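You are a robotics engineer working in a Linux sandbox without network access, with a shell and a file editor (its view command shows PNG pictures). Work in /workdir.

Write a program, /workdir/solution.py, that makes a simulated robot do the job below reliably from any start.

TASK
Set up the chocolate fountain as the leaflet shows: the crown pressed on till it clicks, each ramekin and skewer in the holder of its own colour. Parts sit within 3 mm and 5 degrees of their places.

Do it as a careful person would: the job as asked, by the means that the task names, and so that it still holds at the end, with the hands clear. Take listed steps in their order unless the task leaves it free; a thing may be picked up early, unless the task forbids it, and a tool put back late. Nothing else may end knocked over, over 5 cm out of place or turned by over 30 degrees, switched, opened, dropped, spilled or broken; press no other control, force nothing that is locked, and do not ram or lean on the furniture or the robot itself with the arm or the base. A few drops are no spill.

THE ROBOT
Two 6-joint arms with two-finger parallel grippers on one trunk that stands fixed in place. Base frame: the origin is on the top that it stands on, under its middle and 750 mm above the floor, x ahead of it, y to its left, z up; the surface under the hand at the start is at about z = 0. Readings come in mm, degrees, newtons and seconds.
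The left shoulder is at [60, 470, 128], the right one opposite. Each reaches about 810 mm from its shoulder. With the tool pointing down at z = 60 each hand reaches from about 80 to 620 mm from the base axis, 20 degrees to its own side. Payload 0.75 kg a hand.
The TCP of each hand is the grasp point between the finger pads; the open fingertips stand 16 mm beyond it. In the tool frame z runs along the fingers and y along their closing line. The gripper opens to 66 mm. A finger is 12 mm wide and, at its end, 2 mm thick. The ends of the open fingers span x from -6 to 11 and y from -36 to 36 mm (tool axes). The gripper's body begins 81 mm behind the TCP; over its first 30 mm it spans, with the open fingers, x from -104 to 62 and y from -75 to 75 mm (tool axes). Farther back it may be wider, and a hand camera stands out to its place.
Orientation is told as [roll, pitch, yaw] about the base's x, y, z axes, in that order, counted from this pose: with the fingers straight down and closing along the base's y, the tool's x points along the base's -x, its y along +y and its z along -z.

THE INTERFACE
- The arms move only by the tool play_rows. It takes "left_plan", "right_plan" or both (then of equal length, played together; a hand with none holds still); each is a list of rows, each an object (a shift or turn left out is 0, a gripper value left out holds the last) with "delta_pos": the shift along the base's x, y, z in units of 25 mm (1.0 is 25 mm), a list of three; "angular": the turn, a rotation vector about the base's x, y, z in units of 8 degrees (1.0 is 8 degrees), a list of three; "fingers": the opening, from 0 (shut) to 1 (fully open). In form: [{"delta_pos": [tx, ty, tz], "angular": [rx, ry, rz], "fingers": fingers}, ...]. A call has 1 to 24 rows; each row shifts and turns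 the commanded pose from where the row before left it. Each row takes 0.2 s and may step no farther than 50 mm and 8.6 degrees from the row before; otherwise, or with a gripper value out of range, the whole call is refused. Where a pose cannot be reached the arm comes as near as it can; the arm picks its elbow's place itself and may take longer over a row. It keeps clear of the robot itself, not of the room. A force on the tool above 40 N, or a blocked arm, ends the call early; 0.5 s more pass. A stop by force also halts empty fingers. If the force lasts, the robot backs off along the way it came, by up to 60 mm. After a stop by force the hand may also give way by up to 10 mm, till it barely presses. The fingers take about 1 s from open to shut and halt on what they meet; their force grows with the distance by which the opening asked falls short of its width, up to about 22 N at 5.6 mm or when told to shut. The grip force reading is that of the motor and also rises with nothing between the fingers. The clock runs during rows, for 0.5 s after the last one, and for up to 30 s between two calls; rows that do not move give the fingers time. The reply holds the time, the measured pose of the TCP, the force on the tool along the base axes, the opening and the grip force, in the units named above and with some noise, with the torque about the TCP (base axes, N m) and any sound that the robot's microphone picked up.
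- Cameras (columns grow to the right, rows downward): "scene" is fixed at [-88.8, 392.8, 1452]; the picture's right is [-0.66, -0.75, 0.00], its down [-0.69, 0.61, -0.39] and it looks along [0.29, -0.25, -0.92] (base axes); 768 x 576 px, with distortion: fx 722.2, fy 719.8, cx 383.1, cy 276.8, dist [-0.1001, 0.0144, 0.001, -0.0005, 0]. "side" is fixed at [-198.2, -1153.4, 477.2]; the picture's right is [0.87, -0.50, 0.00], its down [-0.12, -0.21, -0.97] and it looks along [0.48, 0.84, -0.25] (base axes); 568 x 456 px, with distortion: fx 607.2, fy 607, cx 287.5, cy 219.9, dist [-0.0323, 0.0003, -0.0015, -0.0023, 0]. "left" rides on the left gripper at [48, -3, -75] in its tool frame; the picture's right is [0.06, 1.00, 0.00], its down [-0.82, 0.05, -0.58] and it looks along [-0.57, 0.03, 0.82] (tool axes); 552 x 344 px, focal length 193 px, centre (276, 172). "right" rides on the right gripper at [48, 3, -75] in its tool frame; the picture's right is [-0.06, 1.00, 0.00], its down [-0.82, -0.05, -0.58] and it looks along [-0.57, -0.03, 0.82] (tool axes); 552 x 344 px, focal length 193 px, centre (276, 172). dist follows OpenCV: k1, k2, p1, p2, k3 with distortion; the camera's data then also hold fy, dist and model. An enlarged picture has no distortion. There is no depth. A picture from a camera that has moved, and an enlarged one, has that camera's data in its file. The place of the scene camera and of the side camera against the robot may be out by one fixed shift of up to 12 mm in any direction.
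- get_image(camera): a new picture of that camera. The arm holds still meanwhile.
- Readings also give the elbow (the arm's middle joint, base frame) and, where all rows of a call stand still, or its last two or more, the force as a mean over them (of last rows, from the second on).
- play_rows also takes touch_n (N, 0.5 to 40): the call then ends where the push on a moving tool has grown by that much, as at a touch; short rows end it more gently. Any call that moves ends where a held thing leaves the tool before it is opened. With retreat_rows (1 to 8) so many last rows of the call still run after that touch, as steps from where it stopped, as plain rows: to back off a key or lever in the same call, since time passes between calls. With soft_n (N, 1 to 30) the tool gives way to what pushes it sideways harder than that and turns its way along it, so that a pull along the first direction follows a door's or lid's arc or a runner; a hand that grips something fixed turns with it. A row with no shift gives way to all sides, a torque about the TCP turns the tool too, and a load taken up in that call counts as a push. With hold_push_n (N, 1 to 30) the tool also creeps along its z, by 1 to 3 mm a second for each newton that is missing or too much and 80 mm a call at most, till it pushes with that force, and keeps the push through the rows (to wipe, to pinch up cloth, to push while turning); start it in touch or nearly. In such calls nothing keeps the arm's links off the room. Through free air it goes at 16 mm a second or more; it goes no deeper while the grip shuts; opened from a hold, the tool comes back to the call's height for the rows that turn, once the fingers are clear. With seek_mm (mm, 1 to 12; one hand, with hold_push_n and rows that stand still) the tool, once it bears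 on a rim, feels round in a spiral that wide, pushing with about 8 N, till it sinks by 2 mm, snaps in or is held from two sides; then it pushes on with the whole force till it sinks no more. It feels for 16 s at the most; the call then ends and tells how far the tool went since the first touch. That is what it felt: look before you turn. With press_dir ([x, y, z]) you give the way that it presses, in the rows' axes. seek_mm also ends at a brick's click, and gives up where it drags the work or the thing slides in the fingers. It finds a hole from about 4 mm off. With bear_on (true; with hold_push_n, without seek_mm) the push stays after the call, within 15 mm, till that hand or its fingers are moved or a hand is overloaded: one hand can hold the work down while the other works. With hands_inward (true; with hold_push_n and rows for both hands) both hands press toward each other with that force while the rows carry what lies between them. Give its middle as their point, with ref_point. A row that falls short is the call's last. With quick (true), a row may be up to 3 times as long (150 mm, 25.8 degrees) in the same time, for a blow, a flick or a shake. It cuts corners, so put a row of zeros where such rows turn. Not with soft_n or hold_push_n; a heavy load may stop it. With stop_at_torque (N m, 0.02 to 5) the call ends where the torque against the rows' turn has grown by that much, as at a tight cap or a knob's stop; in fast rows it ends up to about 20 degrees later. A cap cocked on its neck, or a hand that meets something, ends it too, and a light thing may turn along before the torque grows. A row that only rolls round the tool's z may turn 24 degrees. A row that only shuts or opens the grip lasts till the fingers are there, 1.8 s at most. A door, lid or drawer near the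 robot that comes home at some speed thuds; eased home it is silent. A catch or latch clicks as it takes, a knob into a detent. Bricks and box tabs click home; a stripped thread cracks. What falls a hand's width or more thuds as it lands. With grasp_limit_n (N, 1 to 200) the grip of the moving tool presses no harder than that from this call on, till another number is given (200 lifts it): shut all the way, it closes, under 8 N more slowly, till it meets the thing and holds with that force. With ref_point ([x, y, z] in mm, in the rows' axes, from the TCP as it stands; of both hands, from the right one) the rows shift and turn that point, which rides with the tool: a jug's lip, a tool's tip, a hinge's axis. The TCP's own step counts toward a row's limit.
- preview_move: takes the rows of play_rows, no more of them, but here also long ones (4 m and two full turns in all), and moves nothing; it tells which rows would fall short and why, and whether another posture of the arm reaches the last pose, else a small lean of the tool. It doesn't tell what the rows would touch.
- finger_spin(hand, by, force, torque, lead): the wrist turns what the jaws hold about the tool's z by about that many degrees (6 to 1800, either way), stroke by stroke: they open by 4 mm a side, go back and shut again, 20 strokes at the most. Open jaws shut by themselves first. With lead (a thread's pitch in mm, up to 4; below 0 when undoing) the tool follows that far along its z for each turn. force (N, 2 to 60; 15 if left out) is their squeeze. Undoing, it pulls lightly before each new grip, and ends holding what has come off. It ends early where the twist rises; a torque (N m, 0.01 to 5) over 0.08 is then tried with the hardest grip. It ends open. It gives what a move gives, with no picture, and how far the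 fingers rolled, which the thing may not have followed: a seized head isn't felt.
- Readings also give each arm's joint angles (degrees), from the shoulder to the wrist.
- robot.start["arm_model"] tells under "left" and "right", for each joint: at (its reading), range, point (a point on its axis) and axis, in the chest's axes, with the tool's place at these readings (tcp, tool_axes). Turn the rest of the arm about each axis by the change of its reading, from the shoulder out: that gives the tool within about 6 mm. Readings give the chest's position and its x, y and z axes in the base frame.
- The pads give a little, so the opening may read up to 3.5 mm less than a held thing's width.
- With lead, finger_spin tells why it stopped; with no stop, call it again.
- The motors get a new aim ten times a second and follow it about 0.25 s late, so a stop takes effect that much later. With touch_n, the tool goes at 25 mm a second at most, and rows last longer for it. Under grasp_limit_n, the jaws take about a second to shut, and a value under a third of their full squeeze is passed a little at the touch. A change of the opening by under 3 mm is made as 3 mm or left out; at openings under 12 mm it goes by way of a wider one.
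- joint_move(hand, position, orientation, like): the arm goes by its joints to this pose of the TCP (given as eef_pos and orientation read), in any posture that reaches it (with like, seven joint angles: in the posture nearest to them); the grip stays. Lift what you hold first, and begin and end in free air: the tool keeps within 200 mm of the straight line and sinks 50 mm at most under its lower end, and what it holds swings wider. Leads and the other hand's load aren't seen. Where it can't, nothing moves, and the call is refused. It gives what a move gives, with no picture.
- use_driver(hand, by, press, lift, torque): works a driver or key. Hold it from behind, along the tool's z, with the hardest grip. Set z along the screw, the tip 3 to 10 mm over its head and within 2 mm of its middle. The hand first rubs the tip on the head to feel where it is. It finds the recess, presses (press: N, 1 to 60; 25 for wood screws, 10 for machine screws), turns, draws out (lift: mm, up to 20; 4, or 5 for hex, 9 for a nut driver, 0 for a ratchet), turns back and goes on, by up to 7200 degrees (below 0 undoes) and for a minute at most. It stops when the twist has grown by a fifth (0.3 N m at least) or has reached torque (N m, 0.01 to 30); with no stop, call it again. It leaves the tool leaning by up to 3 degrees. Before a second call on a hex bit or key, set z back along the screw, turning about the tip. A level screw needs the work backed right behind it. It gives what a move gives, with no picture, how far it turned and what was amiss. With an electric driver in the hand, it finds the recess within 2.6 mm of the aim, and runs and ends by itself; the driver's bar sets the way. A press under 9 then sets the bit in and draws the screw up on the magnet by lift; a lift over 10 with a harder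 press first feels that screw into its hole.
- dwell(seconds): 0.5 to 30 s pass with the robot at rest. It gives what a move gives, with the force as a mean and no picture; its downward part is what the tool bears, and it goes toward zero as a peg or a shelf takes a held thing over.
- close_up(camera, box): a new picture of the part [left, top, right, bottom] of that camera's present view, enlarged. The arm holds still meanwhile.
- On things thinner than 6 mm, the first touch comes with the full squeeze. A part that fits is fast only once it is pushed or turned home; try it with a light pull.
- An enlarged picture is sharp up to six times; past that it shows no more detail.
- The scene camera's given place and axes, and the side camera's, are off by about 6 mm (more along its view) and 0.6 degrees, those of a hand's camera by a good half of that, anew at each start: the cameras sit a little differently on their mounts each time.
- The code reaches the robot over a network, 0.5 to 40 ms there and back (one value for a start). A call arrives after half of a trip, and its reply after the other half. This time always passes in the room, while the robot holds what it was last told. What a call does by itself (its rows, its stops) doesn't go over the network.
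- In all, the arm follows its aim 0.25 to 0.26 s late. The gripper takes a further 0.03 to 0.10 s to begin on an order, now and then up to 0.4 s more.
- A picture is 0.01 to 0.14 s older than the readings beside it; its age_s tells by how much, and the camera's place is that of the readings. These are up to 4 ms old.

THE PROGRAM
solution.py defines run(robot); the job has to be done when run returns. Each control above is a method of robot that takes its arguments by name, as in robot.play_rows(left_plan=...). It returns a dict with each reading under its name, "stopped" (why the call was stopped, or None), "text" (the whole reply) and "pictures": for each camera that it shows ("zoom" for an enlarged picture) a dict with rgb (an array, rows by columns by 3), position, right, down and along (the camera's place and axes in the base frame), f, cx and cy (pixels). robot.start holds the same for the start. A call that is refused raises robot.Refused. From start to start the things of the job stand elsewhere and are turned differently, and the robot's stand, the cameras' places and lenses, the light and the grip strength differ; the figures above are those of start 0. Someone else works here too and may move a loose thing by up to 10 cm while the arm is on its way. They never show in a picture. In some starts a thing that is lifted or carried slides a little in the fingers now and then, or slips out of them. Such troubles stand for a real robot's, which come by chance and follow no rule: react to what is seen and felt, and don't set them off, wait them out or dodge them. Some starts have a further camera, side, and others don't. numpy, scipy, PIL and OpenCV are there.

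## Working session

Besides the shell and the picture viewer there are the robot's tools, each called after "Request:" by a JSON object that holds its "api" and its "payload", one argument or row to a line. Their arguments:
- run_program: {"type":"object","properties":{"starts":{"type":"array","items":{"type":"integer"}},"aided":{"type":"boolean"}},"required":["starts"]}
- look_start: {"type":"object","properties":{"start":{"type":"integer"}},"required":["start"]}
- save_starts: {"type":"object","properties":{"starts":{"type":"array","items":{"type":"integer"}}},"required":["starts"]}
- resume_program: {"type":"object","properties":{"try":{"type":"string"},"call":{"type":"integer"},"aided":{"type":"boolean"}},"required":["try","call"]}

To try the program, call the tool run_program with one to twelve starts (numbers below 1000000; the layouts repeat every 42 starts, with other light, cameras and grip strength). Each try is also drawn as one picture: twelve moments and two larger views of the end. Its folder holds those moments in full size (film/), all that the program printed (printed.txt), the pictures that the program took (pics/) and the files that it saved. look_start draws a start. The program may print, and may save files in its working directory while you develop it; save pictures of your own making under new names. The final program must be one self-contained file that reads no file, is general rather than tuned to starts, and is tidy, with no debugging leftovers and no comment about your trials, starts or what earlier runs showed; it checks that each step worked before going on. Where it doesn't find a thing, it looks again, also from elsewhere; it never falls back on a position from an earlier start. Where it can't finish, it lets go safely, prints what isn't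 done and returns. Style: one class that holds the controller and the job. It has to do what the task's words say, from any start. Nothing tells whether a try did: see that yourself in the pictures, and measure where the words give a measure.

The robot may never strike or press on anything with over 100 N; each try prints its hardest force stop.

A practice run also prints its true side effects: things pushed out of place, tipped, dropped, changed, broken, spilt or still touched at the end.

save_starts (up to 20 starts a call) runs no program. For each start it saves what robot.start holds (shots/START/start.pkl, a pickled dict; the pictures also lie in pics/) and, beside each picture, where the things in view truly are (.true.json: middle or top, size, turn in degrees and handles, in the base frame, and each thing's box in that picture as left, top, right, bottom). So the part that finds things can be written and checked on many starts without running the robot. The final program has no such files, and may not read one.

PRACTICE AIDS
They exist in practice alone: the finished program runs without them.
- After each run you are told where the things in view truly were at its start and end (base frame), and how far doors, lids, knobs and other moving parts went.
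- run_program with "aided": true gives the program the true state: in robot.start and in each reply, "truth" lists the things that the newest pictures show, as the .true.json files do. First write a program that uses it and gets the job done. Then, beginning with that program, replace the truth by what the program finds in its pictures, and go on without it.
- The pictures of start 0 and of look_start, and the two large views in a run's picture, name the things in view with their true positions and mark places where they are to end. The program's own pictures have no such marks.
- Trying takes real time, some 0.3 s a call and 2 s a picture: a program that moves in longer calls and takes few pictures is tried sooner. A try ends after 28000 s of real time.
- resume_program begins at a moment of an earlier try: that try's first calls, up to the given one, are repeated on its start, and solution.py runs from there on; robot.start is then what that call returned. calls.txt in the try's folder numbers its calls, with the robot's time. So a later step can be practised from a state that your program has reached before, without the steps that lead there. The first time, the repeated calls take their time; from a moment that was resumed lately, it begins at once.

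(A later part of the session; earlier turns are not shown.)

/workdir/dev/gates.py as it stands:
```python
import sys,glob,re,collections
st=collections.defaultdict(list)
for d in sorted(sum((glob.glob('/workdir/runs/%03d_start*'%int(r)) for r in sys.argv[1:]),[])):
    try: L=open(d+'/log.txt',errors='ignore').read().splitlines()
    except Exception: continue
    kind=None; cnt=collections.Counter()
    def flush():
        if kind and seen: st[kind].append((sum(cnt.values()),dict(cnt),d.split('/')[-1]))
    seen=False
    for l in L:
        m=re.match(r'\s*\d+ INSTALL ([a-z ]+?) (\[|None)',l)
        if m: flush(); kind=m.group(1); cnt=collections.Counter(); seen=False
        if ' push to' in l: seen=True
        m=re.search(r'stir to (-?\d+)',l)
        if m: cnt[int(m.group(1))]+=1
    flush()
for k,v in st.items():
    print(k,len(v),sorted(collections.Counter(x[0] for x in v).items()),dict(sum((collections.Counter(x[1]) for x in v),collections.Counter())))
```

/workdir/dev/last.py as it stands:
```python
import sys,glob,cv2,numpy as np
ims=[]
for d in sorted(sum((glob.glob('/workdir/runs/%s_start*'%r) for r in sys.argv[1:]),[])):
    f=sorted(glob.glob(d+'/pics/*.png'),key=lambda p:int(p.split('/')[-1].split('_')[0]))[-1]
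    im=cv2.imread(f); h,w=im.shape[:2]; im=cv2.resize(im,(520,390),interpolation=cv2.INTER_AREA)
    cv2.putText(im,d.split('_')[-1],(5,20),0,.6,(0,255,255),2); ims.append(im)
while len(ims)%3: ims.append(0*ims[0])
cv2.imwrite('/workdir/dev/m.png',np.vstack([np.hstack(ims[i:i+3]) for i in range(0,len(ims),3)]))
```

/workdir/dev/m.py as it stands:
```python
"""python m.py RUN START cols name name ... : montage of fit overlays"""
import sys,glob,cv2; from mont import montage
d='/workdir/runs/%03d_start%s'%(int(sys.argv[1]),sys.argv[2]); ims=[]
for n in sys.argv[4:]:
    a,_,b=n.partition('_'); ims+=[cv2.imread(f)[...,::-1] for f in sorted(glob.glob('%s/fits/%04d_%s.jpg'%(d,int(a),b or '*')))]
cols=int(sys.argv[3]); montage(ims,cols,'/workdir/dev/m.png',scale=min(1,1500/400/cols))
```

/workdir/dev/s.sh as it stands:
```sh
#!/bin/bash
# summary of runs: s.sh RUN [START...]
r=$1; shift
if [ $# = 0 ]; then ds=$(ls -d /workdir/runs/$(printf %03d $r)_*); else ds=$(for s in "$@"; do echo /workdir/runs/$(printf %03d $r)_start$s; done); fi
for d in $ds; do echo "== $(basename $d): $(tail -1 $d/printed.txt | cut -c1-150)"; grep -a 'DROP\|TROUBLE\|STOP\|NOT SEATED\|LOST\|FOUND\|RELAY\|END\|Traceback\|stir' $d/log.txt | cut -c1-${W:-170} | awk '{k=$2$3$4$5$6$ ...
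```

Request:
{"api": "run_program", "payload": {
  "starts": [88,89,90,91,92,93]
}}

```text
start 88: the program ran to its end; ended at 790 s after 625 calls; force stops 0; side effects: none; picture: runs/030_start88/film.png
truly, at the start (base frame, mm): fountain base middle [347.0, 21.0, 54.0], turned -90.0 degrees; fountain basin middle [406.0, 258.0, 32.0], turned -90.0 degrees; auger middle [447.0, 393.0, 95.0], turned -90.0 degrees; fountain tower middle [360.0, -179.0, 77.0], turned -90.0 degrees; large tier middle [318.0, 419.0, 27.0], turned 11.0 degrees; medium tier middle [195.0, 272.0, 25.0], turned -124.0 degrees; small tier middle [360.0, -267.0, 24.0], turned -90.0 degrees; strawberry ramekin middle [268.0, -174.0, 34.0], turned -90.0 degrees; sponge ramekin middle [280.0, -277.0, 34.0], turned 88.0 degrees; marshmallow ramekin middle [280.0, -367.0, 34.0], turned 178.0 degrees; dipping skewer middle [455.0, -193.0, 88.0], turned -90.0 degrees; dipping skewer middle [452.0, -352.0, 88.0], turned -90.0 degrees; dipping skewer middle [452.0, -274.0, 88.0], turned -90.0 degrees; dipping skewer middle [455.0, -158.0, 88.0], turned -90.0 degrees; dipping skewer middle [456.0, -311.0, 88.0], turned -90.0 degrees; dipping skewer middle [455.0, -236.0, 88.0], turned -90.0 degrees
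truly, at the end (base frame, mm): fountain base middle [347.0, 21.0, 54.0], turned -90.0 degrees; fountain basin middle [346.0, 21.0, 98.0], turned -119.0 degrees; auger middle [347.0, 21.0, 153.0], turned -141.0 degrees; fountain tower middle [346.0, 21.0, 147.0], turned -87.0 degrees; large tier middle [346.0, 20.0, 136.0], turned -38.0 degrees; medium tier middle [346.0, 20.0, 165.0], turned -122.0 degrees; small tier middle [346.0, 20.0, 191.0], turned -79.0 degrees; strawberry ramekin middle [272.0, 95.0, 46.0], turned -29.0 degrees; sponge ramekin middle [242.0, 21.0, 46.0], turned 99.0 degrees; marshmallow ramekin middle [271.0, -52.0, 46.0], turned -152.0 degrees; dipping skewer middle [357.0, 143.0, 88.0], turned 0.0 degrees; dipping skewer middle [401.0, 130.0, 88.0], turned 28.0 degrees; dipping skewer middle [431.0, 104.0, 88.0], turned 29.0 degrees; dipping skewer middle [433.0, -64.0, 88.0], turned -122.0 degrees; dipping skewer middle [396.0, -87.0, 88.0], turned -70.0 degrees; dipping skewer middle [356.0, -96.0, 88.0], turned -9.0 degrees
The fountain is set up.

start 89: the program ran to its end; ended at 951 s after 698 calls; force stops 0; side effects: none; picture: runs/030_start89/film.png
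truly, at the start (base frame, mm): fountain base middle [347.0, 71.0, 54.0], turned -90.0 degrees; fountain basin middle [406.0, 308.0, 32.0], turned -90.0 degrees; auger middle [447.0, 443.0, 95.0], turned -90.0 degrees; fountain tower middle [360.0, -129.0, 77.0], turned -90.0 degrees; large tier middle [224.0, 467.0, 24.0], turned 80.0 degrees; medium tier middle [221.0, 293.0, 25.0], turned 33.0 degrees; small tier middle [482.0, -395.0, 12.0], turned -152.0 degrees; strawberry ramekin middle [293.0, -393.0, 27.0], turned -175.0 degrees; sponge ramekin middle [177.0, -346.0, 28.0], turned 151.0 degrees; marshmallow ramekin middle [149.0, -258.0, 27.0], turned -84.0 degrees; dipping skewer middle [455.0, -143.0, 88.0], turned -90.0 degrees; dipping skewer middle [452.0, -302.0, 88.0], turned -90.0 degrees; dipping skewer middle [452.0, -224.0, 88.0], turned -90.0 degrees; dipping skewer middle [455.0, -108.0, 88.0], turned -90.0 degrees; dipping skewer middle [456.0, -261.0, 88.0], turned -90.0 degrees; dipping skewer middle [455.0, -186.0, 88.0], turned -90.0 degrees
truly, at the end (base frame, mm): fountain base middle [347.0, 71.0, 54.0], turned -90.0 degrees; fountain basin middle [348.0, 71.0, 98.0], turned -122.0 degrees; auger middle [348.0, 71.0, 153.0], turned -147.0 degrees; fountain tower middle [349.0, 72.0, 147.0], turned -81.0 degrees; large tier middle [350.0, 72.0, 136.0], turned -101.0 degrees; medium tier middle [349.0, 71.0, 165.0], turned 31.0 degrees; small tier middle [349.0, 71.0, 191.0], turned 158.0 degrees; strawberry ramekin middle [272.0, 145.0, 46.0], turned -107.0 degrees; sponge ramekin middle [242.0, 71.0, 46.0], turned 23.0 degrees; marshmallow ramekin middle [272.0, -1.0, 46.0], turned 137.0 degrees; dipping skewer middle [353.0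, 191.0, 88.0], turned 30.0 degrees; dipping skewer middle [399.0, 178.0, 88.0], turned 29.0 degrees; dipping skewer middle [435.0, 152.0, 88.0], turned 42.0 degrees; dipping skewer middle [431.0, -13.0, 88.0], turned -119.0 degrees; dipping skewer middle [396.0, -38.0, 88.0], turned -70.0 degrees; dipping skewer middle [355.0, -46.0, 88.0], turned -129.0 degrees
The fountain is set up.

start 90: the program ran to its end; ended at 788 s after 609 calls; force stops 0; side effects: none; picture: runs/030_start90/film.png
truly, at the start (base frame, mm): fountain base middle [397.0, 21.0, 54.0], turned -90.0 degrees; fountain basin middle [456.0, 258.0, 32.0], turned -90.0 degrees; auger middle [497.0, 393.0, 95.0], turned -90.0 degrees; fountain tower middle [410.0, -179.0, 77.0], turned -90.0 degrees; large tier middle [299.0, 428.0, 27.0], turned 23.0 degrees; medium tier middle [296.0, 261.0, 25.0], turned -54.0 degrees; small tier middle [347.0, -299.0, 24.0], turned 86.0 degrees; strawberry ramekin middle [199.0, -240.0, 27.0], turned -87.0 degrees; sponge ramekin middle [335.0, -173.0, 34.0], turned 5.0 degrees; marshmallow ramekin middle [245.0, -360.0, 34.0], turned -51.0 degrees; dipping skewer middle [505.0, -193.0, 88.0], turned -90.0 degrees; dipping skewer middle [502.0, -352.0, 88.0], turned -90.0 degrees; dipping skewer middle [502.0, -274.0, 88.0], turned -90.0 degrees; dipping skewer middle [505.0, -158.0, 88.0], turned -90.0 degrees; dipping skewer middle [506.0, -311.0, 88.0], turned -90.0 degrees; dipping skewer middle [505.0, -236.0, 88.0], turned -90.0 degrees
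truly, at the end (base frame, mm): fountain base middle [397.0, 21.0, 54.0], turned -90.0 degrees; fountain basin middle [398.0, 20.0, 98.0], turned -109.0 degrees; auger middle [397.0, 21.0, 153.0], turned -131.0 degrees; fountain tower middle [398.0, 21.0, 147.0], turned 39.0 degrees; large tier middle [398.0, 21.0, 136.0], turned -6.0 degrees; medium tier middle [398.0, 20.0, 165.0], turned -84.0 degrees; small tier middle [398.0, 20.0, 191.0], turned 89.0 degrees; strawberry ramekin middle [321.0, 94.0, 46.0], turned 56.0 degrees; sponge ramekin middle [292.0, 22.0, 46.0], turned 16.0 degrees; marshmallow ramekin middle [321.0, -52.0, 46.0], turned -20.0 degrees; dipping skewer middle [404.0, 142.0, 88.0], turned 21.0 degrees; dipping skewer middle [446.0, 131.0, 88.0], turned 40.0 degrees; dipping skewer middle [485.0, 108.0, 88.0], turned 43.0 degrees; dipping skewer middle [484.0, -60.0, 88.0], turned -131.0 degrees; dipping skewer middle [449.0, -85.0, 88.0], turned -49.0 degrees; dipping skewer middle [404.0, -96.0, 88.0], turned -69.0 degrees
The fountain is set up.

start 91: the program ran to its end; ended at 825 s after 619 calls; force stops 0; side effects: none; picture: runs/030_start91/film.png
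truly, at the start (base frame, mm): fountain base middle [397.0, 21.0, 54.0], turned -90.0 degrees; fountain basin middle [456.0, 258.0, 32.0], turned -90.0 degrees; auger middle [497.0, 393.0, 95.0], turned -90.0 degrees; fountain tower middle [410.0, -179.0, 77.0], turned -90.0 degrees; large tier middle [271.0, 429.0, 23.0], turned 37.0 degrees; medium tier middle [260.0, 239.0, 25.0], turned 6.0 degrees; small tier middle [410.0, -267.0, 24.0], turned -90.0 degrees; strawberry ramekin middle [225.0, -175.0, 28.0], turned -112.0 degrees; sponge ramekin middle [227.0, -320.0, 28.0], turned -61.0 degrees; marshmallow ramekin middle [333.0, -358.0, 34.0], turned -49.0 degrees; dipping skewer middle [505.0, -194.0, 88.0], turned -90.0 degrees; dipping skewer middle [502.0, -352.0, 88.0], turned -90.0 degrees; dipping skewer middle [502.0, -274.0, 88.0], turned -90.0 degrees; dipping skewer middle [505.0, -158.0, 88.0], turned -90.0 degrees; dipping skewer middle [506.0, -312.0, 88.0], turned -90.0 degrees; dipping skewer middle [505.0, -236.0, 88.0], turned -90.0 degrees
truly, at the end (base frame, mm): fountain base middle [397.0, 21.0, 54.0], turned -90.0 degrees; fountain basin middle [397.0, 22.0, 98.0], turned -118.0 degrees; auger middle [397.0, 21.0, 153.0], turned -134.0 degrees; fountain tower middle [397.0, 23.0, 147.0], turned 26.0 degrees; large tier middle [397.0, 22.0, 136.0], turned -82.0 degrees; medium tier middle [397.0, 23.0, 165.0], turned 6.0 degrees; small tier middle [397.0, 23.0, 191.0], turned -99.0 degrees; strawberry ramekin middle [322.0, 94.0, 46.0], turned -93.0 degrees; sponge ramekin middle [292.0, 21.0, 46.0], turned -99.0 degrees; marshmallow ramekin middle [322.0, -52.0, 46.0], turned -16.0 degrees; dipping skewer middle [404.0, 142.0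, 88.0], turned 10.0 degrees; dipping skewer middle [447.0, 131.0, 88.0], turned 41.0 degrees; dipping skewer middle [486.0, 102.0, 88.0], turned 41.0 degrees; dipping skewer middle [484.0, -65.0, 88.0], turned -132.0 degrees; dipping skewer middle [445.0, -88.0, 88.0], turned -80.0 degrees; dipping skewer middle [402.0, -99.0, 88.0], turned -71.0 degrees
The fountain is set up.

start 92: the program ran to its end; ended at 888 s after 670 calls; force stops 0; side effects: none; picture: runs/030_start92/film.png
truly, at the start (base frame, mm): fountain base middle [347.0, 71.0, 54.0], turned -90.0 degrees; fountain basin middle [406.0, 308.0, 32.0], turned -90.0 degrees; auger middle [447.0, 443.0, 95.0], turned -90.0 degrees; fountain tower middle [360.0, -129.0, 77.0], turned -90.0 degrees; large tier middle [303.0, 480.0, 27.0], turned -111.0 degrees; medium tier middle [217.0, 287.0, 25.0], turned -4.0 degrees; small tier middle [360.0, -217.0, 24.0], turned -90.0 degrees; strawberry ramekin middle [268.0, -124.0, 34.0], turned -90.0 degrees; sponge ramekin middle [216.0, -199.0, 34.0], turned -167.0 degrees; marshmallow ramekin middle [195.0, -325.0, 34.0], turned -67.0 degrees; dipping skewer middle [455.0, -143.0, 88.0], turned -90.0 degrees; dipping skewer middle [452.0, -302.0, 88.0], turned -90.0 degrees; dipping skewer middle [452.0, -224.0, 88.0], turned -90.0 degrees; dipping skewer middle [455.0, -108.0, 88.0], turned -90.0 degrees; dipping skewer middle [456.0, -261.0, 88.0], turned -90.0 degrees; dipping skewer middle [455.0, -186.0, 88.0], turned -90.0 degrees
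truly, at the end (base frame, mm): fountain base middle [347.0, 71.0, 54.0], turned -90.0 degrees; fountain basin middle [347.0, 70.0, 98.0], turned -120.0 degrees; auger middle [347.0, 71.0, 153.0], turned -143.0 degrees; fountain tower middle [348.0, 70.0, 147.0], turned -81.0 degrees; large tier middle [348.0, 70.0, 136.0], turned -162.0 degrees; medium tier middle [348.0, 70.0, 165.0], turned -3.0 degrees; small tier middle [347.0, 70.0, 191.0], turned -106.0 degrees; strawberry ramekin middle [271.0, 144.0, 46.0], turned -76.0 degrees; sponge ramekin middle [241.0, 71.0, 46.0], turned -178.0 degrees; marshmallow ramekin middle [271.0, -1.0, 46.0], turned -47.0 degrees; dipping skewer middle [354.0, 192.0, 88.0], turned -2.0 degrees; dipping skewer middle [396.0, 182.0, 88.0], turned -12.0 degrees; dipping skewer middle [432.0, 155.0, 88.0], turned -18.0 degrees; dipping skewer middle [433.0, -13.0, 88.0], turned -120.0 degrees; dipping skewer middle [395.0, -40.0, 88.0], turned -70.0 degrees; dipping skewer middle [354.0, -51.0, 88.0], turned -10.0 degrees
The fountain is set up.

start 93: the program ran to its end; ended at 879 s after 654 calls; force stops 0; side effects: none; picture: runs/030_start93/film.png
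truly, at the start (base frame, mm): fountain base middle [297.0, 71.0, 54.0], turned -90.0 degrees; fountain basin middle [356.0, 308.0, 32.0], turned -90.0 degrees; auger middle [397.0, 443.0, 95.0], turned -90.0 degrees; fountain tower middle [312.0, -111.0, 77.0], turned -93.0 degrees; large tier middle [257.0, 426.0, 27.0], turned -90.0 degrees; medium tier middle [157.0, 305.0, 25.0], turned 11.0 degrees; small tier middle [455.0, -384.0, 12.0], turned -130.0 degrees; strawberry ramekin middle [218.0, -124.0, 34.0], turned -90.0 degrees; sponge ramekin middle [109.0, -178.0, 27.0], turned 101.0 degrees; marshmallow ramekin middle [215.0, -329.0, 34.0], turned 5.0 degrees; dipping skewer middle [405.0, -143.0, 88.0], turned -90.0 degrees; dipping skewer middle [402.0, -302.0, 88.0], turned -90.0 degrees; dipping skewer middle [402.0, -224.0, 88.0], turned -90.0 degrees; dipping skewer middle [405.0, -108.0, 88.0], turned -90.0 degrees; dipping skewer middle [406.0, -261.0, 88.0], turned -90.0 degrees; dipping skewer middle [405.0, -186.0, 88.0], turned -90.0 degrees
truly, at the end (base frame, mm): fountain base middle [297.0, 71.0, 54.0], turned -90.0 degrees; fountain basin middle [298.0, 72.0, 98.0], turned -119.0 degrees; auger middle [298.0, 71.0, 153.0], turned -149.0 degrees; fountain tower middle [299.0, 72.0, 147.0], turned -93.0 degrees; large tier middle [299.0, 72.0, 136.0], turned -119.0 degrees; medium tier middle [299.0, 72.0, 165.0], turned 0.0 degrees; small tier middle [299.0, 72.0, 191.0], turned -129.0 degrees; strawberry ramekin middle [222.0, 144.0, 46.0], turned -80.0 degrees; sponge ramekin middle [192.0, 71.0, 46.0], turned -38.0 degrees; marshmallow ramekin middle [222.0, -3.0, 46.0], turned 36.0 degrees; dipping skewer middle [303.0, 191.0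, 88.0], turned 0.0 degrees; dipping skewer middle [349.0, 178.0, 88.0], turned 31.0 degrees; dipping skewer middle [383.0, 152.0, 88.0], turned 28.0 degrees; dipping skewer middle [382.0, -13.0, 88.0], turned -110.0 degrees; dipping skewer middle [347.0, -39.0, 88.0], turned -58.0 degrees; dipping skewer middle [303.0, -50.0, 88.0], turned -66.0 degrees
The fountain is set up.
```

```bash
cd /workdir/dev; cat > tm.sh <<'E'
#!/bin/bash
for d in /workdir/runs/$(printf %03d $1)_*; do echo -n "$(basename $d) tips: "; grep -ah '   tip ' $d/log.txt | awk '{printf "%s(%s) ",$3,substr($4,2)}'; echo; echo -n "    mouth: "; grep -ah '   mouth ' $d/log.txt | awk '{printf "%s/%s ",$3,$4}'; echo; done
E
chmod +x tm.sh; ./s.sh 30 | grep -v ' stir \|LOST' | cut -c1-200; ./tm.sh 30; python gates.py 30; python last.py 030
```

```text
== 030_start88: The fountain is set up.
 555 TROUBLE RuntimeError("the skewer's tip doesn't show") < install place sight_tip
 625 END 848s cpu 48s mem 563MB
== 030_start89: The fountain is set up.
 657 TROUBLE RuntimeError("the fingers don't get round the skewer") < install fetch close_in
 698 END 1140s cpu 58s mem 652MB
== 030_start90: The fountain is set up.
 609 END 824s cpu 50s mem 620MB
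== 030_start91: The fountain is set up.
 276 STOP stopped in row 7 (left hand): the held thing left the tool; the commanded pose is now the measured one
 276 TROUBLE RuntimeError('the arm was stopped: stopped in row 7 (left hand): the held thing left the tool; the commanded pose is now the measured one') < install place a
 287 FOUND medium tier [302.4 164.7  18.8] t8.7 None
 619 END 915s cpu 52s mem 560MB
== 030_start92: The fountain is set up.
 326 TROUBLE RuntimeError('the small tier slid in the fingers') < install fetch lift
 471 TROUBLE RuntimeError('the skewer jams') < install place descend
 582 TROUBLE RuntimeError("the fingers don't get round the skewer") < install fetch close_in
 670 END 1034s cpu 64s mem 767MB
== 030_start93: The fountain is set up.
 356 TROUBLE RuntimeError("the small tier doesn't go in") < install place pass_gate
 654 END 1032s cpu 50s mem 603MB
030_start88 tips: 0.5(.73) 1.0(.67) -2.0(.80) 0.5(.77) -1.0(.80) -2.5(.69) -1.5(.87) -1.0(.84) -29.0(.01) -23.5(.01) -6.0(.00) -29.0(.01) 22.0(.00) -31.0(.00) -31.0(.67) -31.0(.51) -1.0(.85) -0.5(.77) 
    mouth: 1.58/0.31 1.28/0.03 1.42/0.16 1.24/0.26 1.96/0.25 1.31/0.18 
030_start89 tips: -1.5(.78) 0.0(.81) 0.5(.75) 1.0(.80) -6.0(.69) -6.5(.80) 0.0(.59) -1.5(.80) -1.0(.82) 0.0(.76) -0.5(.79) -1.0(.80) 
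    mouth: 1.62/0.02 1.66/0.17 1.51/0.26 1.47/0.01 1.54/0.33 1.73/0.03 
030_start90 tips: -2.5(.67) -1.5(.59) -1.0(.86) 0.0(.82) -13.5(.71) -16.0(.63) -1.0(.86) 0.0(.82) -13.0(.79) -13.0(.76) -1.0(.84) -1.0(.81) 
    mouth: 1.41/0.09 1.44/0.06 1.31/0.00 1.47/0.04 1.34/0.01 1.61/0.11 
030_start91 tips: 0.0(.80) 1.0(.75) -1.5(.79) -1.5(.80) -1.5(.80) -1.5(.77) -0.5(.83) -0.5(.76) -1.5(.77) -2.0(.61) -0.5(.83) -0.5(.83) 
    mouth: 1.66/0.06 1.34/0.05 1.47/0.10 1.34/0.20 1.77/0.11 1.27/0.17 
030_start92 tips: 1.0(.80) 1.5(.82) -0.5(.83) 1.0(.82) 0.5(.81) 0.0(.85) -7.5(.57) -8.5(.74) 1.0(.73) 1.0(.75) -11.0(.75) -11.0(.77) 0.0(.80) 0.5(.76) 
    mouth: 1.54/0.21 1.87/0.17 1.47/0.11 1.85/0.00 1.67/0.07 1.40/0.07 
030_start93 tips: 1.5(.61) 1.0(.75) -3.5(.88) -4.5(.79) 0.0(.60) 0.5(.64) -1.5(.76) -0.5(.67) 0.5(.40) 0.5(.58) -1.5(.90) 0.0(.84) -0.5(.83) 
    mouth: 1.47/0.26 1.38/0.05 1.42/0.01 1.53/0.23 1.36/0.17 1.32/0.00 
ramekin 18 [(0, 18)] {}
basin 6 [(0, 5), (1, 1)] {9: 1}
auger 6 [(0, 4), (1, 2)] {5: 2}
tower 6 [(0, 5), (1, 1)] {3: 1}
large tier 6 [(0, 3), (1, 2), (2, 1)] {18: 4}
medium tier 6 [(0, 2), (1, 2), (2, 1), (3, 1)] {15: 7}
small tier 7 [(0, 4), (1, 1), (6, 2)] {13: 13}
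crown 6 [(0, 3), (1, 3)] {0: 3}
skewer 37 [(0, 36), (1, 1)] {4: 1}
```

View /workdir/dev/m.png

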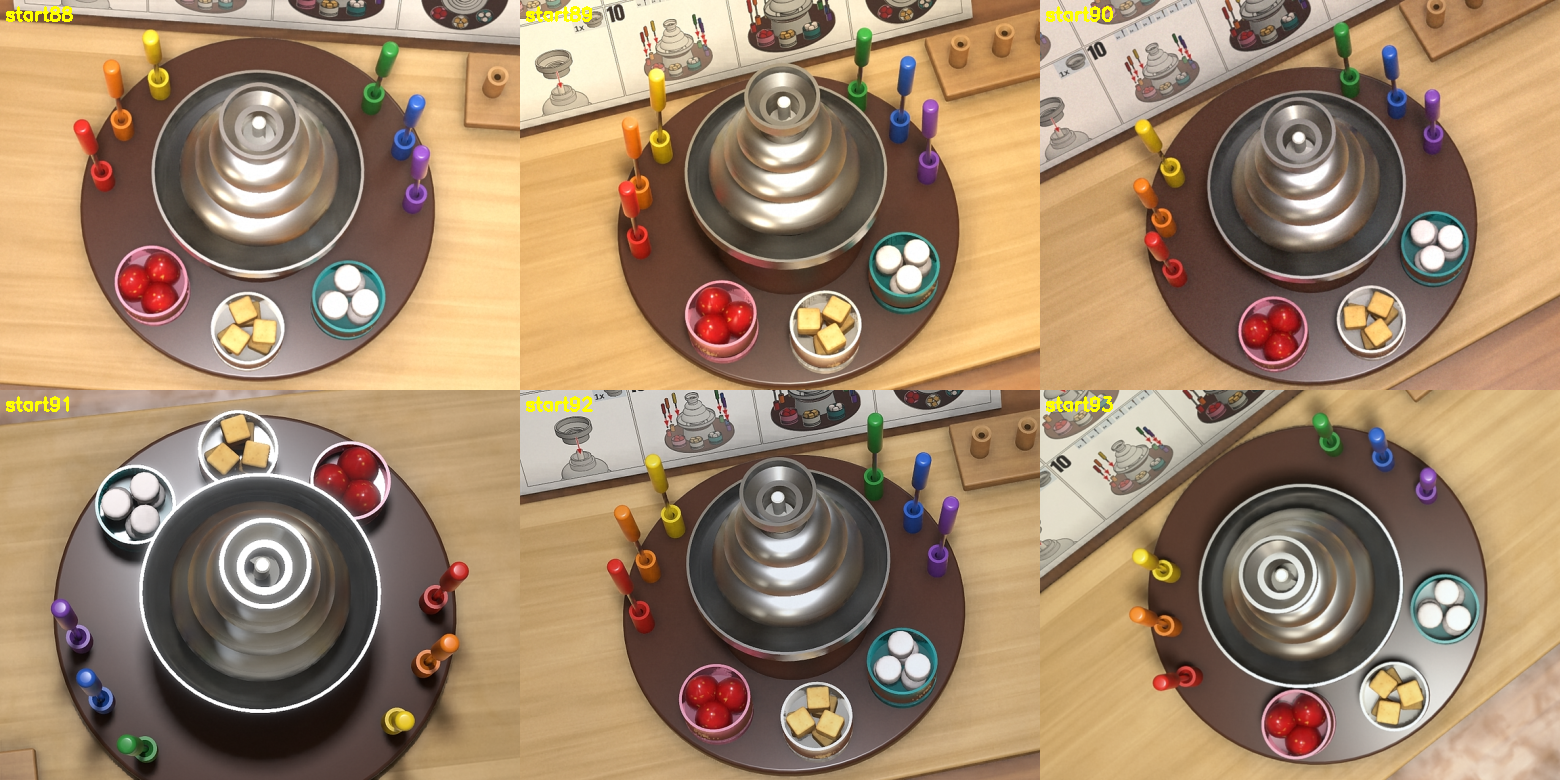

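```bash
cd /workdir/dev; l(){ awk -v a=$3 -v b=$4 '$1>=a && $1<=b' ../runs/$1_start$2/log.txt | cut -c1-165; }; declare -f l > l.sh; l 030 88 520 580; echo; l 030 89 640 662; echo; l 030 92 455 476; echo;  l 030 92 570 586
```

```text
 520   settle 1 [ 0.1 -0.4 -0.7]
 521   push to 22 h 22.5 off [0.2 0.8] F [3.4, -2.7, 4.5]
 522   push to 4 h 5.4 off [0.2 0.8] F [1.2, 0.1, 4.6]
 523   mouth 1.24 0.26
 524   push to -3 h -1.4 off [0.2 1. ] F [1.7, 0.4, 6.5]
 528    locate align plate score 0.73 n 219 [ 0.2  0.  -0.1] [ 0.03 -0.56 -0.23] sd [0.17 0.16 0.33]
 528    fit place left skewer 0.79 n87 [397.  131.8  23.5] t1.8 moved [ 3.1 -0.7 -0.5] 1.8deg
 528 DONE skewer [0. 0. 0.] t0.0
 528 INSTALL skewer [ 457.2 -232.2   24. ] t0.9 735s
 529   travel left [ 50. -15.  85.   0. 100.   0.] err [-1.5 -3.8  1.1]
 531   plan ('right', 15, 0.1) 0.0s
 532   travel right [30.  8. 87.  1. 69.  0.] err [-4.6  2.8 -2.9]
 533    fit look_at right skewer 0.75 n89 [ 457.8 -229.    23.9] t3.8 moved [ 0.8 -0.1 -0.3] 2.9deg
 537   settle 1 [ 0.6 -0.3  0.7]
 538   grip 0 -> 10.8
 541    fit look_in_hand right skewer 0.74 n76 [ 464.5 -224.6   67.9] t5.7 moved [4.1 2.4 0.4] 3.8deg
 542   travel right [52. 16. 75. -0. 78.  1.] err [-0.1  0.   0.4]
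 543    fit look_in_hand right skewer 0.78 n81 [356. -96.  76.] t0.5 moved [ 0.1 -0.3 -0.2] 0.6deg
 545   tip -29.0 0.01
 547   tip -23.5 0.01
 549   tip -6.0 0.00
 551   tip -29.0 0.01
 553   tip 22.0 0.00
 555   tip -31.0 0.00
 555 TROUBLE RuntimeError("the skewer's tip doesn't show") < install place sight_tip
 556   grip 0 -> 10.8
 556 INSTALL skewer [346.8 -88.9  74.4] t0.2 764s
 557    fit look_in_hand right skewer 0.80 n81 [347.5 -86.7  74. ] t1.4 moved [ 0.3  0.6 -0.4] 1.5deg
 558   travel right [ 48.  21.  67.   9.  87. -62.] err [ 1.2 -0.7  1.1]
 559    fit look_in_hand right skewer 0.81 n86 [ 357.4 -100.    78.2] t2.4 moved [ 0.2 -1.2  1. ] 2.5deg
 561   tip -31.0 0.67
 563   tip -31.0 0.51
 564    fit look_in_hand right skewer 0.74 n75 [377.4 -96.4  74.3] t4.3 moved [ 0.   0.1 -0. ] 0.2deg
 564    locate align plate score 0.74 n 415 [-0.  -0.4  0.9] [-0.02 -0.1  -0.01] sd [0.13 0.12 0.29]
 566    fit look_in_hand right skewer 0.73 n75 [352.3 -95.2  65.9] t0.3 moved [-0.1  0.1  0. ] 0.1deg
 566    locate align plate score 0.67 n 473 [-0.4  0.1  0.1] [-0.21 -0.12 -0.03] sd [0.12 0.11 0.23]
 568   settle 2 [0.5 0.8 0.1]
 569   push to 22 h 23.6 off [-0.5  0. ] F [1.2, 0.6, 4.8]
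 570   push to 4 h 5.4 off [0.2 0.2] F [0.5, 1.1, 3.5]
 571   mouth 1.96 0.25
 572   push to -3 h -0.7 off [0.7 0.5] F [2.7, 2.2, 7.6]
 576    locate align plate score 0.68 n 522 [ 0.2 -0.  -0.2] [ 0.05 -0.01 -0.05] sd [0.07 0.08 0.17]
 576    fit place right skewer 0.84 n83 [354.6 -93.8  25.1] t1.8 moved [0.7 3.5 1. ] 1.8deg
 576 DONE skewer [0. 0. 0.] t0.0
 576 INSTALL skewer [ 457.8 -193.1   24. ] t2.6 784s
 577   travel right [-50. -15.  85.   0. 100.   0.] err [ 0.6 -1.   0.5]
 578   plan None 0.1s
 578   PASS ('right', 90, 3.2)
 580   swing right [  6.   2. 127.  -8. -15.   1.] [  6.   2. 127.  -8. -14.   1.]

 641   push to 36 h 35.7 off [-1.   1.7] F [0.6, -1.9, 5.7]
 642    fit look_in_hand left skewer 0.75 n75 [365.5 192.9  59.1] t0.2 moved [-0. -0. -0.] 0.0deg
 642    locate align plate score 0.70 n 347 [-0.  -0.  -0.5] [0.04 0.31 0.07] sd [0.15 0.14 0.25]
 642   settle 0 [-0.2  1.   2.2]
 643   push to 22 h 22.8 off [-0.9  0.1] F [1.3, -1.2, 5.2]
 644   push to 4 h 1.5 off [-1.8 -0.4] F [-4.3, 3.5, 0.1]
 645   mouth 1.54 0.33
 646   push to -3 h -0.4 off [ 0.2 -1.2] F [1.0, -1.0, 9.7]
 650    locate align plate score 0.72 n 375 [-0.2 -0.1 -0.1] [-0.05  0.21  0.09] sd [0.1  0.11 0.21]
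 650    fit place left skewer 0.84 n76 [367.2 189.2  23.4] t3.3 moved [-2.1 -1.  -0.7] 3.3deg
 650 DONE skewer [0. 0. 0.] t0.0
 650 INSTALL skewer [ 465.8 -186.1   24. ] t1.1 1063s
 651   travel left [ 50. -15.  85.   0. 100.   0.] err [ 0.8  0.2 -0.6]
 652   plan ('right', 15, 0.1) 0.0s
 653   travel right [35. 14. 78. -1. 71.  6.] err [-2.6  3.4  2.6]
 654    fit look_at right skewer 0.75 n94 [ 466.  -182.3   24.3] t4.4 moved [1.5 0.  0.1] 3.6deg
 657   settle 1 [ 2.8  5.3 21.8]
 657 TROUBLE RuntimeError("the fingers don't get round the skewer") < install fetch close_in
 660   travel right [-50. -15.  85.   0. 100.   0.] err [ 2.1  0.7 -4.8]
 661    locate review_base plate score 0.80 n 600 [0.4 0.  0. ] [ 0.    0.   -0.02] sd [0.09 0.07 0.1 ]

 455   travel left [-40.  11.  83.   1.  65.  -1.] err [-2.4  1.1 -1.2]
 456    fit look_in_hand left skewer 0.64 n81 [430.4 158.1  78.3] t0.4 moved [ 0.4 -0.3 -0.9] 0.6deg
 458   tip -0.5 0.83
 460   tip 1.0 0.82
 461    fit look_in_hand left skewer 0.62 n76 [419.3 141.6  73.3] t0.3 moved [ 0.2 -0.1 -0. ] 0.2deg
 461    locate align plate score 0.67 n 188 [-0.3  0.5  1.3] [ 0.42  0.05 -0.02] sd [0.26 0.21 0.71]
 463   push to 36 h 36.6 off [ 0.6 -0.4] F [0.4, -0.4, 5.1]
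 464    fit look_in_hand left skewer 0.59 n77 [431.9 156.2  60.5] t0.3 moved [ 0.1 -0.2 -0.1] 0.1deg
 464    locate align plate score 0.67 n 211 [-0.1  0.5 -0. ] [ 0.43  0.11 -0.12] sd [0.18 0.24 0.49]
 467   settle 3 [-0.5 -0.4  1. ]
 468   push to 22 h 26.2 off [1.7 0.4] F [4.9, -4.3, 11.5]
 469   push to 4 h 25.7 off [ 9.1 -6.7] F [2.1, -1.5, 18.7]
 471   stir to 4 h 10.9 off [ 2.6 -1.4] F [6.5, -5.9, 1.6]
 471 TROUBLE RuntimeError('the skewer jams') < install place descend
 472   grip 0 -> 10.6
 473 INSTALL skewer [435.2 155.7  34.8] t1.0 766s
 474    fit look_in_hand left skewer 0.64 n83 [433.2 156.3  77.9] t0.6 moved [ 0.2 -0.1  0.3] 0.1deg
 475   travel left [-33.  19.  72. -19.  82.  68.] err [0.  1.2 0.5]
 476    fit look_in_hand left skewer 0.72 n81 [430.2 159.5  78.7] t0.1 moved [0.1 0.5 0.7] 0.1deg

 573    locate align plate score 0.55 n 501 [0.1 0.5 0.7] [ 0.25  0.1  -0.04] sd [0.07 0.12 0.19]
 573    fit place left skewer 0.67 n79 [397.1 179.9  23.9] t3.5 moved [-1.8  1.  -0.2] 3.5deg
 573 DONE skewer [0. 0. 0.] t0.0
 573 INSTALL skewer [ 456.7 -182.9   24. ] t1.1 900s
 574   travel left [ 50. -15.  85.   0. 100.   0.] err [-2.1 -0.5  2.8]
 576   plan ('right', 15, 0.1) 0.0s
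 577   travel right [35. 13. 80.  2. 71. -5.] err [-1.4  2.7 -0.6]
 578    fit look_at right skewer 0.80 n96 [ 456.5 -180.    23.9] t3.7 moved [ 0.5 -0.1 -0.3] 2.8deg
 582   settle 1 [ 3.3  5.3 20.9]
 582 TROUBLE RuntimeError("the fingers don't get round the skewer") < install fetch close_in
 585   travel right [-50. -15.  85.   0. 100.   0.] err [ 1.3 -1.5 -7.5]
 586    locate review_base plate score 0.82 n 600 [-0.  -0.1  0. ] [-0.    0.    0.01] sd [0.08 0.06 0.1 ]
```

```bash
cd /workdir/dev; . ./l.sh; l 030 93 318 385 | grep -v 'look_in_hand' | cut -c1-150; grep -c 'stir to 13' ../runs/030_*/log.txt
```

```text
 322   settle 6 [ 0.2  0.3 -1. ]
 323   push to 14 h 21.5 off [ 0.2 -0.4] F [9.0, 18.7, 8.0]
 324   stir to 13 h 21.8 off [-0.6  0.2] F [7.0, 12.6, 7.5]
 326    locate align tower score 0.71 n 90 [ 0.1  0.2 -0.2] [ 0.01 -0.1   0.  ] sd [0.23 0.27 0.28]
 327   settle 1 [ 0.2  0.3 -0.9]
 328   push to 14 h 21.8 off [ 0.  -0.7] F [8.7, 19.8, 9.2]
 329   stir to 13 h 22.0 off [-0.8 -1.5] F [9.1, 16.0, 9.1]
 331    locate align tower score 0.68 n 94 [-0.4 -0.1  0.1] [ 0.03 -0.12  0.  ] sd [0.23 0.26 0.28]
 334   settle 3 [-0. -0.  2.]
 335   push to 14 h 21.5 off [-1.9 -0.9] F [8.7, 18.1, 9.3]
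 336   stir to 13 h 21.6 off [-2.4 -1. ] F [8.1, 16.6, 10.3]
 338    locate align tower score 0.73 n 89 [-0.   0.2 -0.1] [ 0.01 -0.16  0.  ] sd [0.24 0.28 0.26]
 341   settle 3 [ 0.1  0.2 -0.7]
 342   push to 14 h 21.9 off [ 1.  -1.2] F [8.6, 17.1, 9.4]
 343   stir to 13 h 21.9 off [ 0.9 -1.1] F [9.0, 18.9, 9.4]
 345    locate align tower score 0.72 n 91 [-0.2  0.1  0. ] [ 0.08 -0.13  0.  ] sd [0.23 0.27 0.28]
 347   settle 2 [-0.1  0.5 -0.9]
 348   push to 14 h 21.8 off [-1.8 -1. ] F [8.7, 17.6, 9.6]
 349   stir to 13 h 22.0 off [-2.1 -1.1] F [8.4, 17.4, 9.1]
 351    locate align tower score 0.73 n 94 [-0.1  0.1  0.3] [ 0.05 -0.09  0.  ] sd [0.23 0.26 0.28]
 354   settle 3 [ 0.4  0.3 -0.4]
 355   push to 14 h 21.8 off [1.2 1.9] F [8.7, 18.5, 8.4]
 356   stir to 13 h 21.8 off [1.1 1.8] F [10.3, 19.1, 10.1]
 356 TROUBLE RuntimeError("the small tier doesn't go in") < install place pass_gate
 357   grip 0 -> 35.6
 358 INSTALL small tier [297.2  71.2 200.8] t1.1 614s
 360   travel right [ 71.  34.  37. -15.  83.  29.] err [ 0.1 -0.8  0.5]
 361    locate align tower score 0.59 n 140 [1.7 1.1 1.3] [-0.09 -0.09 -0.  ] sd [0.21 0.19 0.42]
 363   push to 40 h 40.3 off [ 0.8 -0. ] F [10.0, 26.0, 10.0]
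 363   settle 0 [1.1 0.9 2.3]
 364   push to 28 h 28.1 off [0.9 1.3] F [9.9, 25.2, 7.7]
 365    locate align tower score 0.70 n 99 [-0.  -0.2 -0.4] [ 0.19 -0.06 -0.  ] sd [0.23 0.22 0.28]
 371   settle 6 [-0.7  0.7  1.9]
 372   push to 14 h 14.4 off [-0.2  0.6] F [9.5, 25.0, 7.4]
 373   push to 4 h 7.1 off [0.7 1.2] F [7.2, 20.7, 5.8]
 374   push to -3 h 0.1 off [0.6 1.2] F [7.7, 21.5, 7.2]
 378    locate align tower score 0.70 n 162 [ 0.   0.5 -0.3] [-0.03 -0.49  0.  ] sd [0.13 0.1  0.18]
 378    fit look_at right small tier 0.63 n174 [296.2  69.1 178.9] t0.2 moved [-0.5 -0.4 -0.3] 0.2deg
 378 DONE small tier [-0.  -0.3 -0.1] t0.2
 378 INSTALL crown [ 303.5 -364.5    6.5] t19.8 643s
 380   travel right [-50. -15.  85.   0. 100.   0.] err [-0.1 -1.9  4.6]
 382   plan ('right', 40, 2.2) 0.2s
 383   travel right [ 36.  -1. 126. -18.  69. 134.] err [2.1 2.1 1.8]
 384    fit look_at right crown 0.83 n332 [ 304.2 -363.3    7.5] t20.6 moved [0.7 1.  1. ] 0.8deg
../runs/030_start88/log.txt:0
../runs/030_start89/log.txt:6
../runs/030_start90/log.txt:0
../runs/030_start91/log.txt:0
../runs/030_start92/log.txt:1
../runs/030_start93/log.txt:6
```

```bash
cd /workdir/dev; sed -n 185,245p src/a_geometry.py; cat gates2.py
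```

```text
# ---------------------------------------------------------------- the parts

# Profiles: radius, height, how well that circle shows, how well the next wall's outline shows.
PROFILES = {
    "plate": [(0, 0, 0, 0), (137.2, 0, 1, 1), (137.2, 11, .5, 0), (136, 12, 0, 0), (62.8, 12, .5, .7),
              (57, 66.3, .7, .7), (57, 72, 1, 0), (48.3, 72, 1, 0), (45.5, 69, 0, 0), (45.5, 66, .7, 0),
              (2.9, 66, 0, 1), (2.9, 82, 0, 0), (1.8, 84, 0, 0), (0, 84, 0, 0)],
    "ring": [(27, 12, .5, .5), (27, 18, 1, 0), (25.5, 18, .3, 0), (22.5, 15.5, .5, 0), (22.5, 12, 1, 0)],
    "tube": [(7.8, 12, 1, 1), (7.8, 42, 1, 0), (5.4, 42, .7, 0), (2.4, 39, 1, 0), (2.4, 12, 0, 0)],
    "socket": [(0, 0, 0, 0), (7.8, 0, .7, .7), (7.8, 26, 1, 0), (5.4, 26, 1, 0), (2.4, 23, 0, 0),
               (2.4, 1, 0, 0), (0, 1, 0, 0)],
    "stand": [(0, -12, 0, 0), (42, -12, 0, 0), (42, 0, 0, 0), (0, 0, 0, 0)],
    "plinth": [(0, -12, 0, 0), (28, -12, 0, 0), (28, 0, 0, 0), (0, 0, 0, 0)],
    "ramekin": [(0, 0, 0, 0), (22, 0, .7, .7), (22, 7.6, 0, .5), (27, 12.6, 0, .7), (27, 35, 1, 0),
                (24.8, 35, 1, 0), (24.8, 28, 0, 0), (19, 28, 0, 0), (16, 42, 0, 0), (0, 43, 0, 0)],
    "basin": [(4.4, 0, 0, 0), (44.5, 0, .5, .5), (44.5, 11, 0, .5), (76, 25, .5, .5), (76, 40, 1, 0),
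              (74, 40, 1, 0), (74, 26.5, .5, 0), (42, 10, .7, 0), (42, 3.7, .7, 0), (29, 3.7, .7, .5),
              (29, 16, 1, 0), (27.1, 16, 1, 0), (24.6, 13.4, 1, 0), (24.6, 3.7, 1, 0), (4.4, 3.7, 1, 0),
              (4.4, 0, 0, 0)],
    "auger": [(0, 0, 0, 0), (10.3, 0, .7, .7), (10.3, 16, .7, 0), (9.3, 16.2, 0, 0), (9.3, 120, 0, 0),
              (4.4, 121, 0, 0), (4.4, 126, 0, 1), (4.4, 142, 1, 0), (0, 142, 0, 0)],
    "tower": [(12, 0, 0, 0), (24, 0, .5, .5), (24, 53, 1, 0), (23, 54, .7, 0), (21, 54, .7, .5),
              (21, 81, 1, 0), (20, 82, .7, 0), (18, 82, .7, .5), (18, 106, 1, 0), (17, 107, .7, 0),
              (15, 107, .7, .5), (15, 129, 1, 0), (14, 130, .7, 0), (12, 130, 1, 0), (12, 0, 0, 0)],
    "large tier": [(21.4, 16, 0, 0), (40, 14, 0, 0), (50, 8, 0, 0), (55, 0, 0, 0), (57, 0, .8, .8),
                   (55.6, 5.3, 0, .8), (50.9, 11.2, 0, .8), (40.9, 16.7, 0, .8), (24.6, 19, .8, .8),
                   (24.6, 29, 1, 0), (21.4, 29, 1, 0), (21.4, 16, .8, 0)],
    "medium tier": [(18.4, 13, 0, 0), (32, 11, 0, 0), (39, 6.5, 0, 0), (43, 0, 0, 0), (45, 0, .8, .8),
                    (43.8, 4.6, 0, .8), (40.1, 9.7, 0, .8), (33.5, 13.9, 0, .8), (21.6, 16, .8, .8),
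                    (21.6, 26, 1, 0), (18.4, 26, 1, 0), (18.4, 13, .8, 0)],
    "small tier": [(15.4, 11, 0, 0), (25, 9, 0, 0), (29, 5.5, 0, 0), (32, 0, 0, 0), (34, 0, .8, .8),
                   (33.5, 3.4, 0, .8), (31.1, 8, 0, .8), (26.6, 12.1, 0, .8), (18.6, 14, .8, .8),
                   (18.6, 24, 1, 0), (15.4, 24, 1, 0), (15.4, 11, .8, 0)],
    "crown": [(15.2, 9.4, 0, 0), (15.2, 0, 1, 0), (18.3, 0, .8, .7), (18.3, 11.5, .7, .7), (25.3, 17, .7, .7),
              (25.3, 27, 1, 0), (22.7, 27, 1, 0), (22.7, 18.6, .7, 0), (15.6, 12.4, .7, 0),
              (11.3, 12.4, 1, 0), (11.3, 9.4, .7, 0), (15.2, 9.4, 0, 0)],
    "skewer": [(0, 0, 0, 1), (1.9, 3.2, 0, 1), (1.9, 78.8, 0, 1), (6, 81.3, .7, 1), (6, 126, 0, 1),
               (5.2, 127.6, 0, 1), (3.5, 128, 0, 0), (0, 128, 0, 0)],
}
FLIGHT = Record(radius=10.5, low=19.0, high=123.0, pitch=17.33, thickness=1.5)
RINGS = [polar(105, degrees) for degrees in (136, 180, 224)]
TUBES = [polar(120, degrees) for degrees in (86, 65, 44, -44, -65, -86)]
SOCKET_PITCH = 39
SOCKETS = [np.array([0, SOCKET_PITCH * (2.5 - k), 0]) for k in range(6)]


def solid(name, at=(0, 0, 0)):
    profile = np.array(PROFILES[name], float)
    middle = np.array([0, 0, (profile[:, 1].min() + profile[:, 1].max()) / 2])
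    radius = np.hypot(profile[:, 0], profile[:, 1] - middle[2]).max()
    return Record(name=name, profile=profile, at=np.array(at, float), middle=middle, radius=radius)


SHAPES = {name: [solid(name)] for name in PROFILES}
SHAPES["base"] = [solid("plate")] + [solid("ring", at) for at in RINGS] + [solid("tube", at) for at in TUBES]
SHAPES["rack"] = [solid(name, at) for at in SOCKETS for name in ("socket", "plinth")]
SHAPES["full rack"] = [solid(name, at) for at in SOCKETS for name in ("socket", "skewer")]


@lru_cache(None)
import sys,glob,re,numpy as np
f=lambda s: np.array([float(x) for x in s.split()])
for d in sorted(sum((glob.glob('/workdir/runs/%03d_start*'%int(r)) for r in sys.argv[2:]),[])):
    try: L=open(d+'/log.txt',errors='ignore').read().splitlines()
    except Exception: continue
    kind=None; row=[]
    def flush():
        if row: print(d[-11:],kind,q,' | '.join(row[:4]))
    for i,l in enumerate(L):
        m=re.match(r'\s*\d+ INSTALL ([a-z ]+?) (\[|None)',l)
        if m: flush(); kind=m.group(1); row=[]; pend=False
        if kind is None or not re.search(sys.argv[1],kind): continue
        m=re.search(r'travel (left|right) \[(.*?)\]',l)
        if m and not row: q=f(m.group(2)).astype(int); a=np.radians(q[0]); R=np.array([[np.cos(a),np.sin(a)],[-np.sin(a),np.cos(a)]])
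        m=re.search(r'push to (-?\d+) h (\S+) off \[(.*?)\]',l)
        if m and int(m.group(1)) in {'large tier':(19,),'medium tier':(16,),'small tier':(14,),'crown':(1,),'auger':(6,),'tower':(4,)}[kind]:
            ok=float(m.group(2))<int(m.group(1))+4.5; row.append(('OK ' if ok else 'no ')+str((R@f(m.group(3))).round(1))); pend=not ok
        m=re.search(r'stir to (-?\d+) h (\S+)',l)
        if m and row and float(m.group(2))<int(m.group(1))+5.5: row[-1]+=' stirred'; pend=False
        m=re.search(r'look_in_hand.*moved \[(.*?)\] (\S+)deg',l)
        if m and pend: row[-1]+=' sw%s %s'%(m.group(2),(R@f(m.group(1))[:2]).round(1)); pend=False
    flush()
```

```bash
cd /workdir/dev; . ./l.sh; l 030 93 296 322 | cut -c1-150;  l 030 93 357 366 | grep look_in | cut -c1-150; python m.py 30 93 4 326 345 361 365
```

```text
 298    locate align tower score 0.61 n 223 [ 0.5 -0.2 -0.1] [-0.11 -0.46 -0.  ] sd [0.08 0.09 0.21]
 298    fit look_at left medium tier 0.58 n188 [296.5  69.4 152.7] t0.6 moved [1.1 1.2 0.3] 0.1deg
 298 DONE medium tier [0.2 0.  0.7] t0.6
 298 INSTALL small tier [ 456.9 -384.4    0.1] t0.1 453s
 299   travel left [ 50. -15.  85.   0. 100.   0.] err [-0.3  1.5  0.6]
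 300   plan ('right', 30, 2.3) 0.2s
 301   travel right [  2.   3. 126.  35.  32. -65.] err [ 1.3 -0.7  1.1]
 302    fit look_at right small tier 0.87 n224 [ 457.3 -383.4   -0.6] t0.5 moved [ 0.4  0.9 -0.7] 0.5deg
 306   settle 1 [ 0.4  0.  -0. ]
 307   grip 0 -> 35.6
 309    fit look_in_hand right small tier 0.85 n184 [ 456.2 -384.1   28.4] t0.4 moved [0.8 0.5 0.6] 0.2deg
 311   travel right [65. 29. 46.  2. 76. -5.] err [-1.4 -0.7 -1. ]
 312    fit look_in_hand right small tier 0.78 n191 [295.2  67.4 233.7] t0.5 moved [-0. -0. -0.] 0.0deg
 312    locate align tower score 0.60 n 133 [1.9 0.4 0.9] [-0.17 -0.18 -0.  ] sd [0.18 0.24 0.41]
 314   push to 40 h 37.9 off [-0.8  0.8] F [11.5, 22.8, 8.6]
 314   settle 0 [-0.3  1.7 -0.1]
 315   push to 28 h 26.3 off [1.  0.2] F [11.0, 22.2, 7.6]
 316    fit look_in_hand right small tier 0.76 n187 [297.6  68.4 205.2] t0.3 moved [-0. -0.  0.] 0.1deg
 316    locate align tower score 0.70 n 95 [ 0.3 -0.1  0.2] [ 0.06 -0.15  0.  ] sd [0.22 0.26 0.26]
 322   settle 6 [ 0.2  0.3 -1. ]
 359    fit look_in_hand right small tier 0.78 n183 [297.8  69.5 234.6] t1.2 moved [-0.  0. -0.] 0.0deg
 361    fit look_in_hand right small tier 0.76 n191 [297.8  68.7 236.5] t0.1 moved [ 0. -0. -0.] 0.0deg
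 365    fit look_in_hand right small tier 0.76 n191 [297.   69.9 206.7] t0.4 moved [-0. -0.  0.] 0.0deg
```

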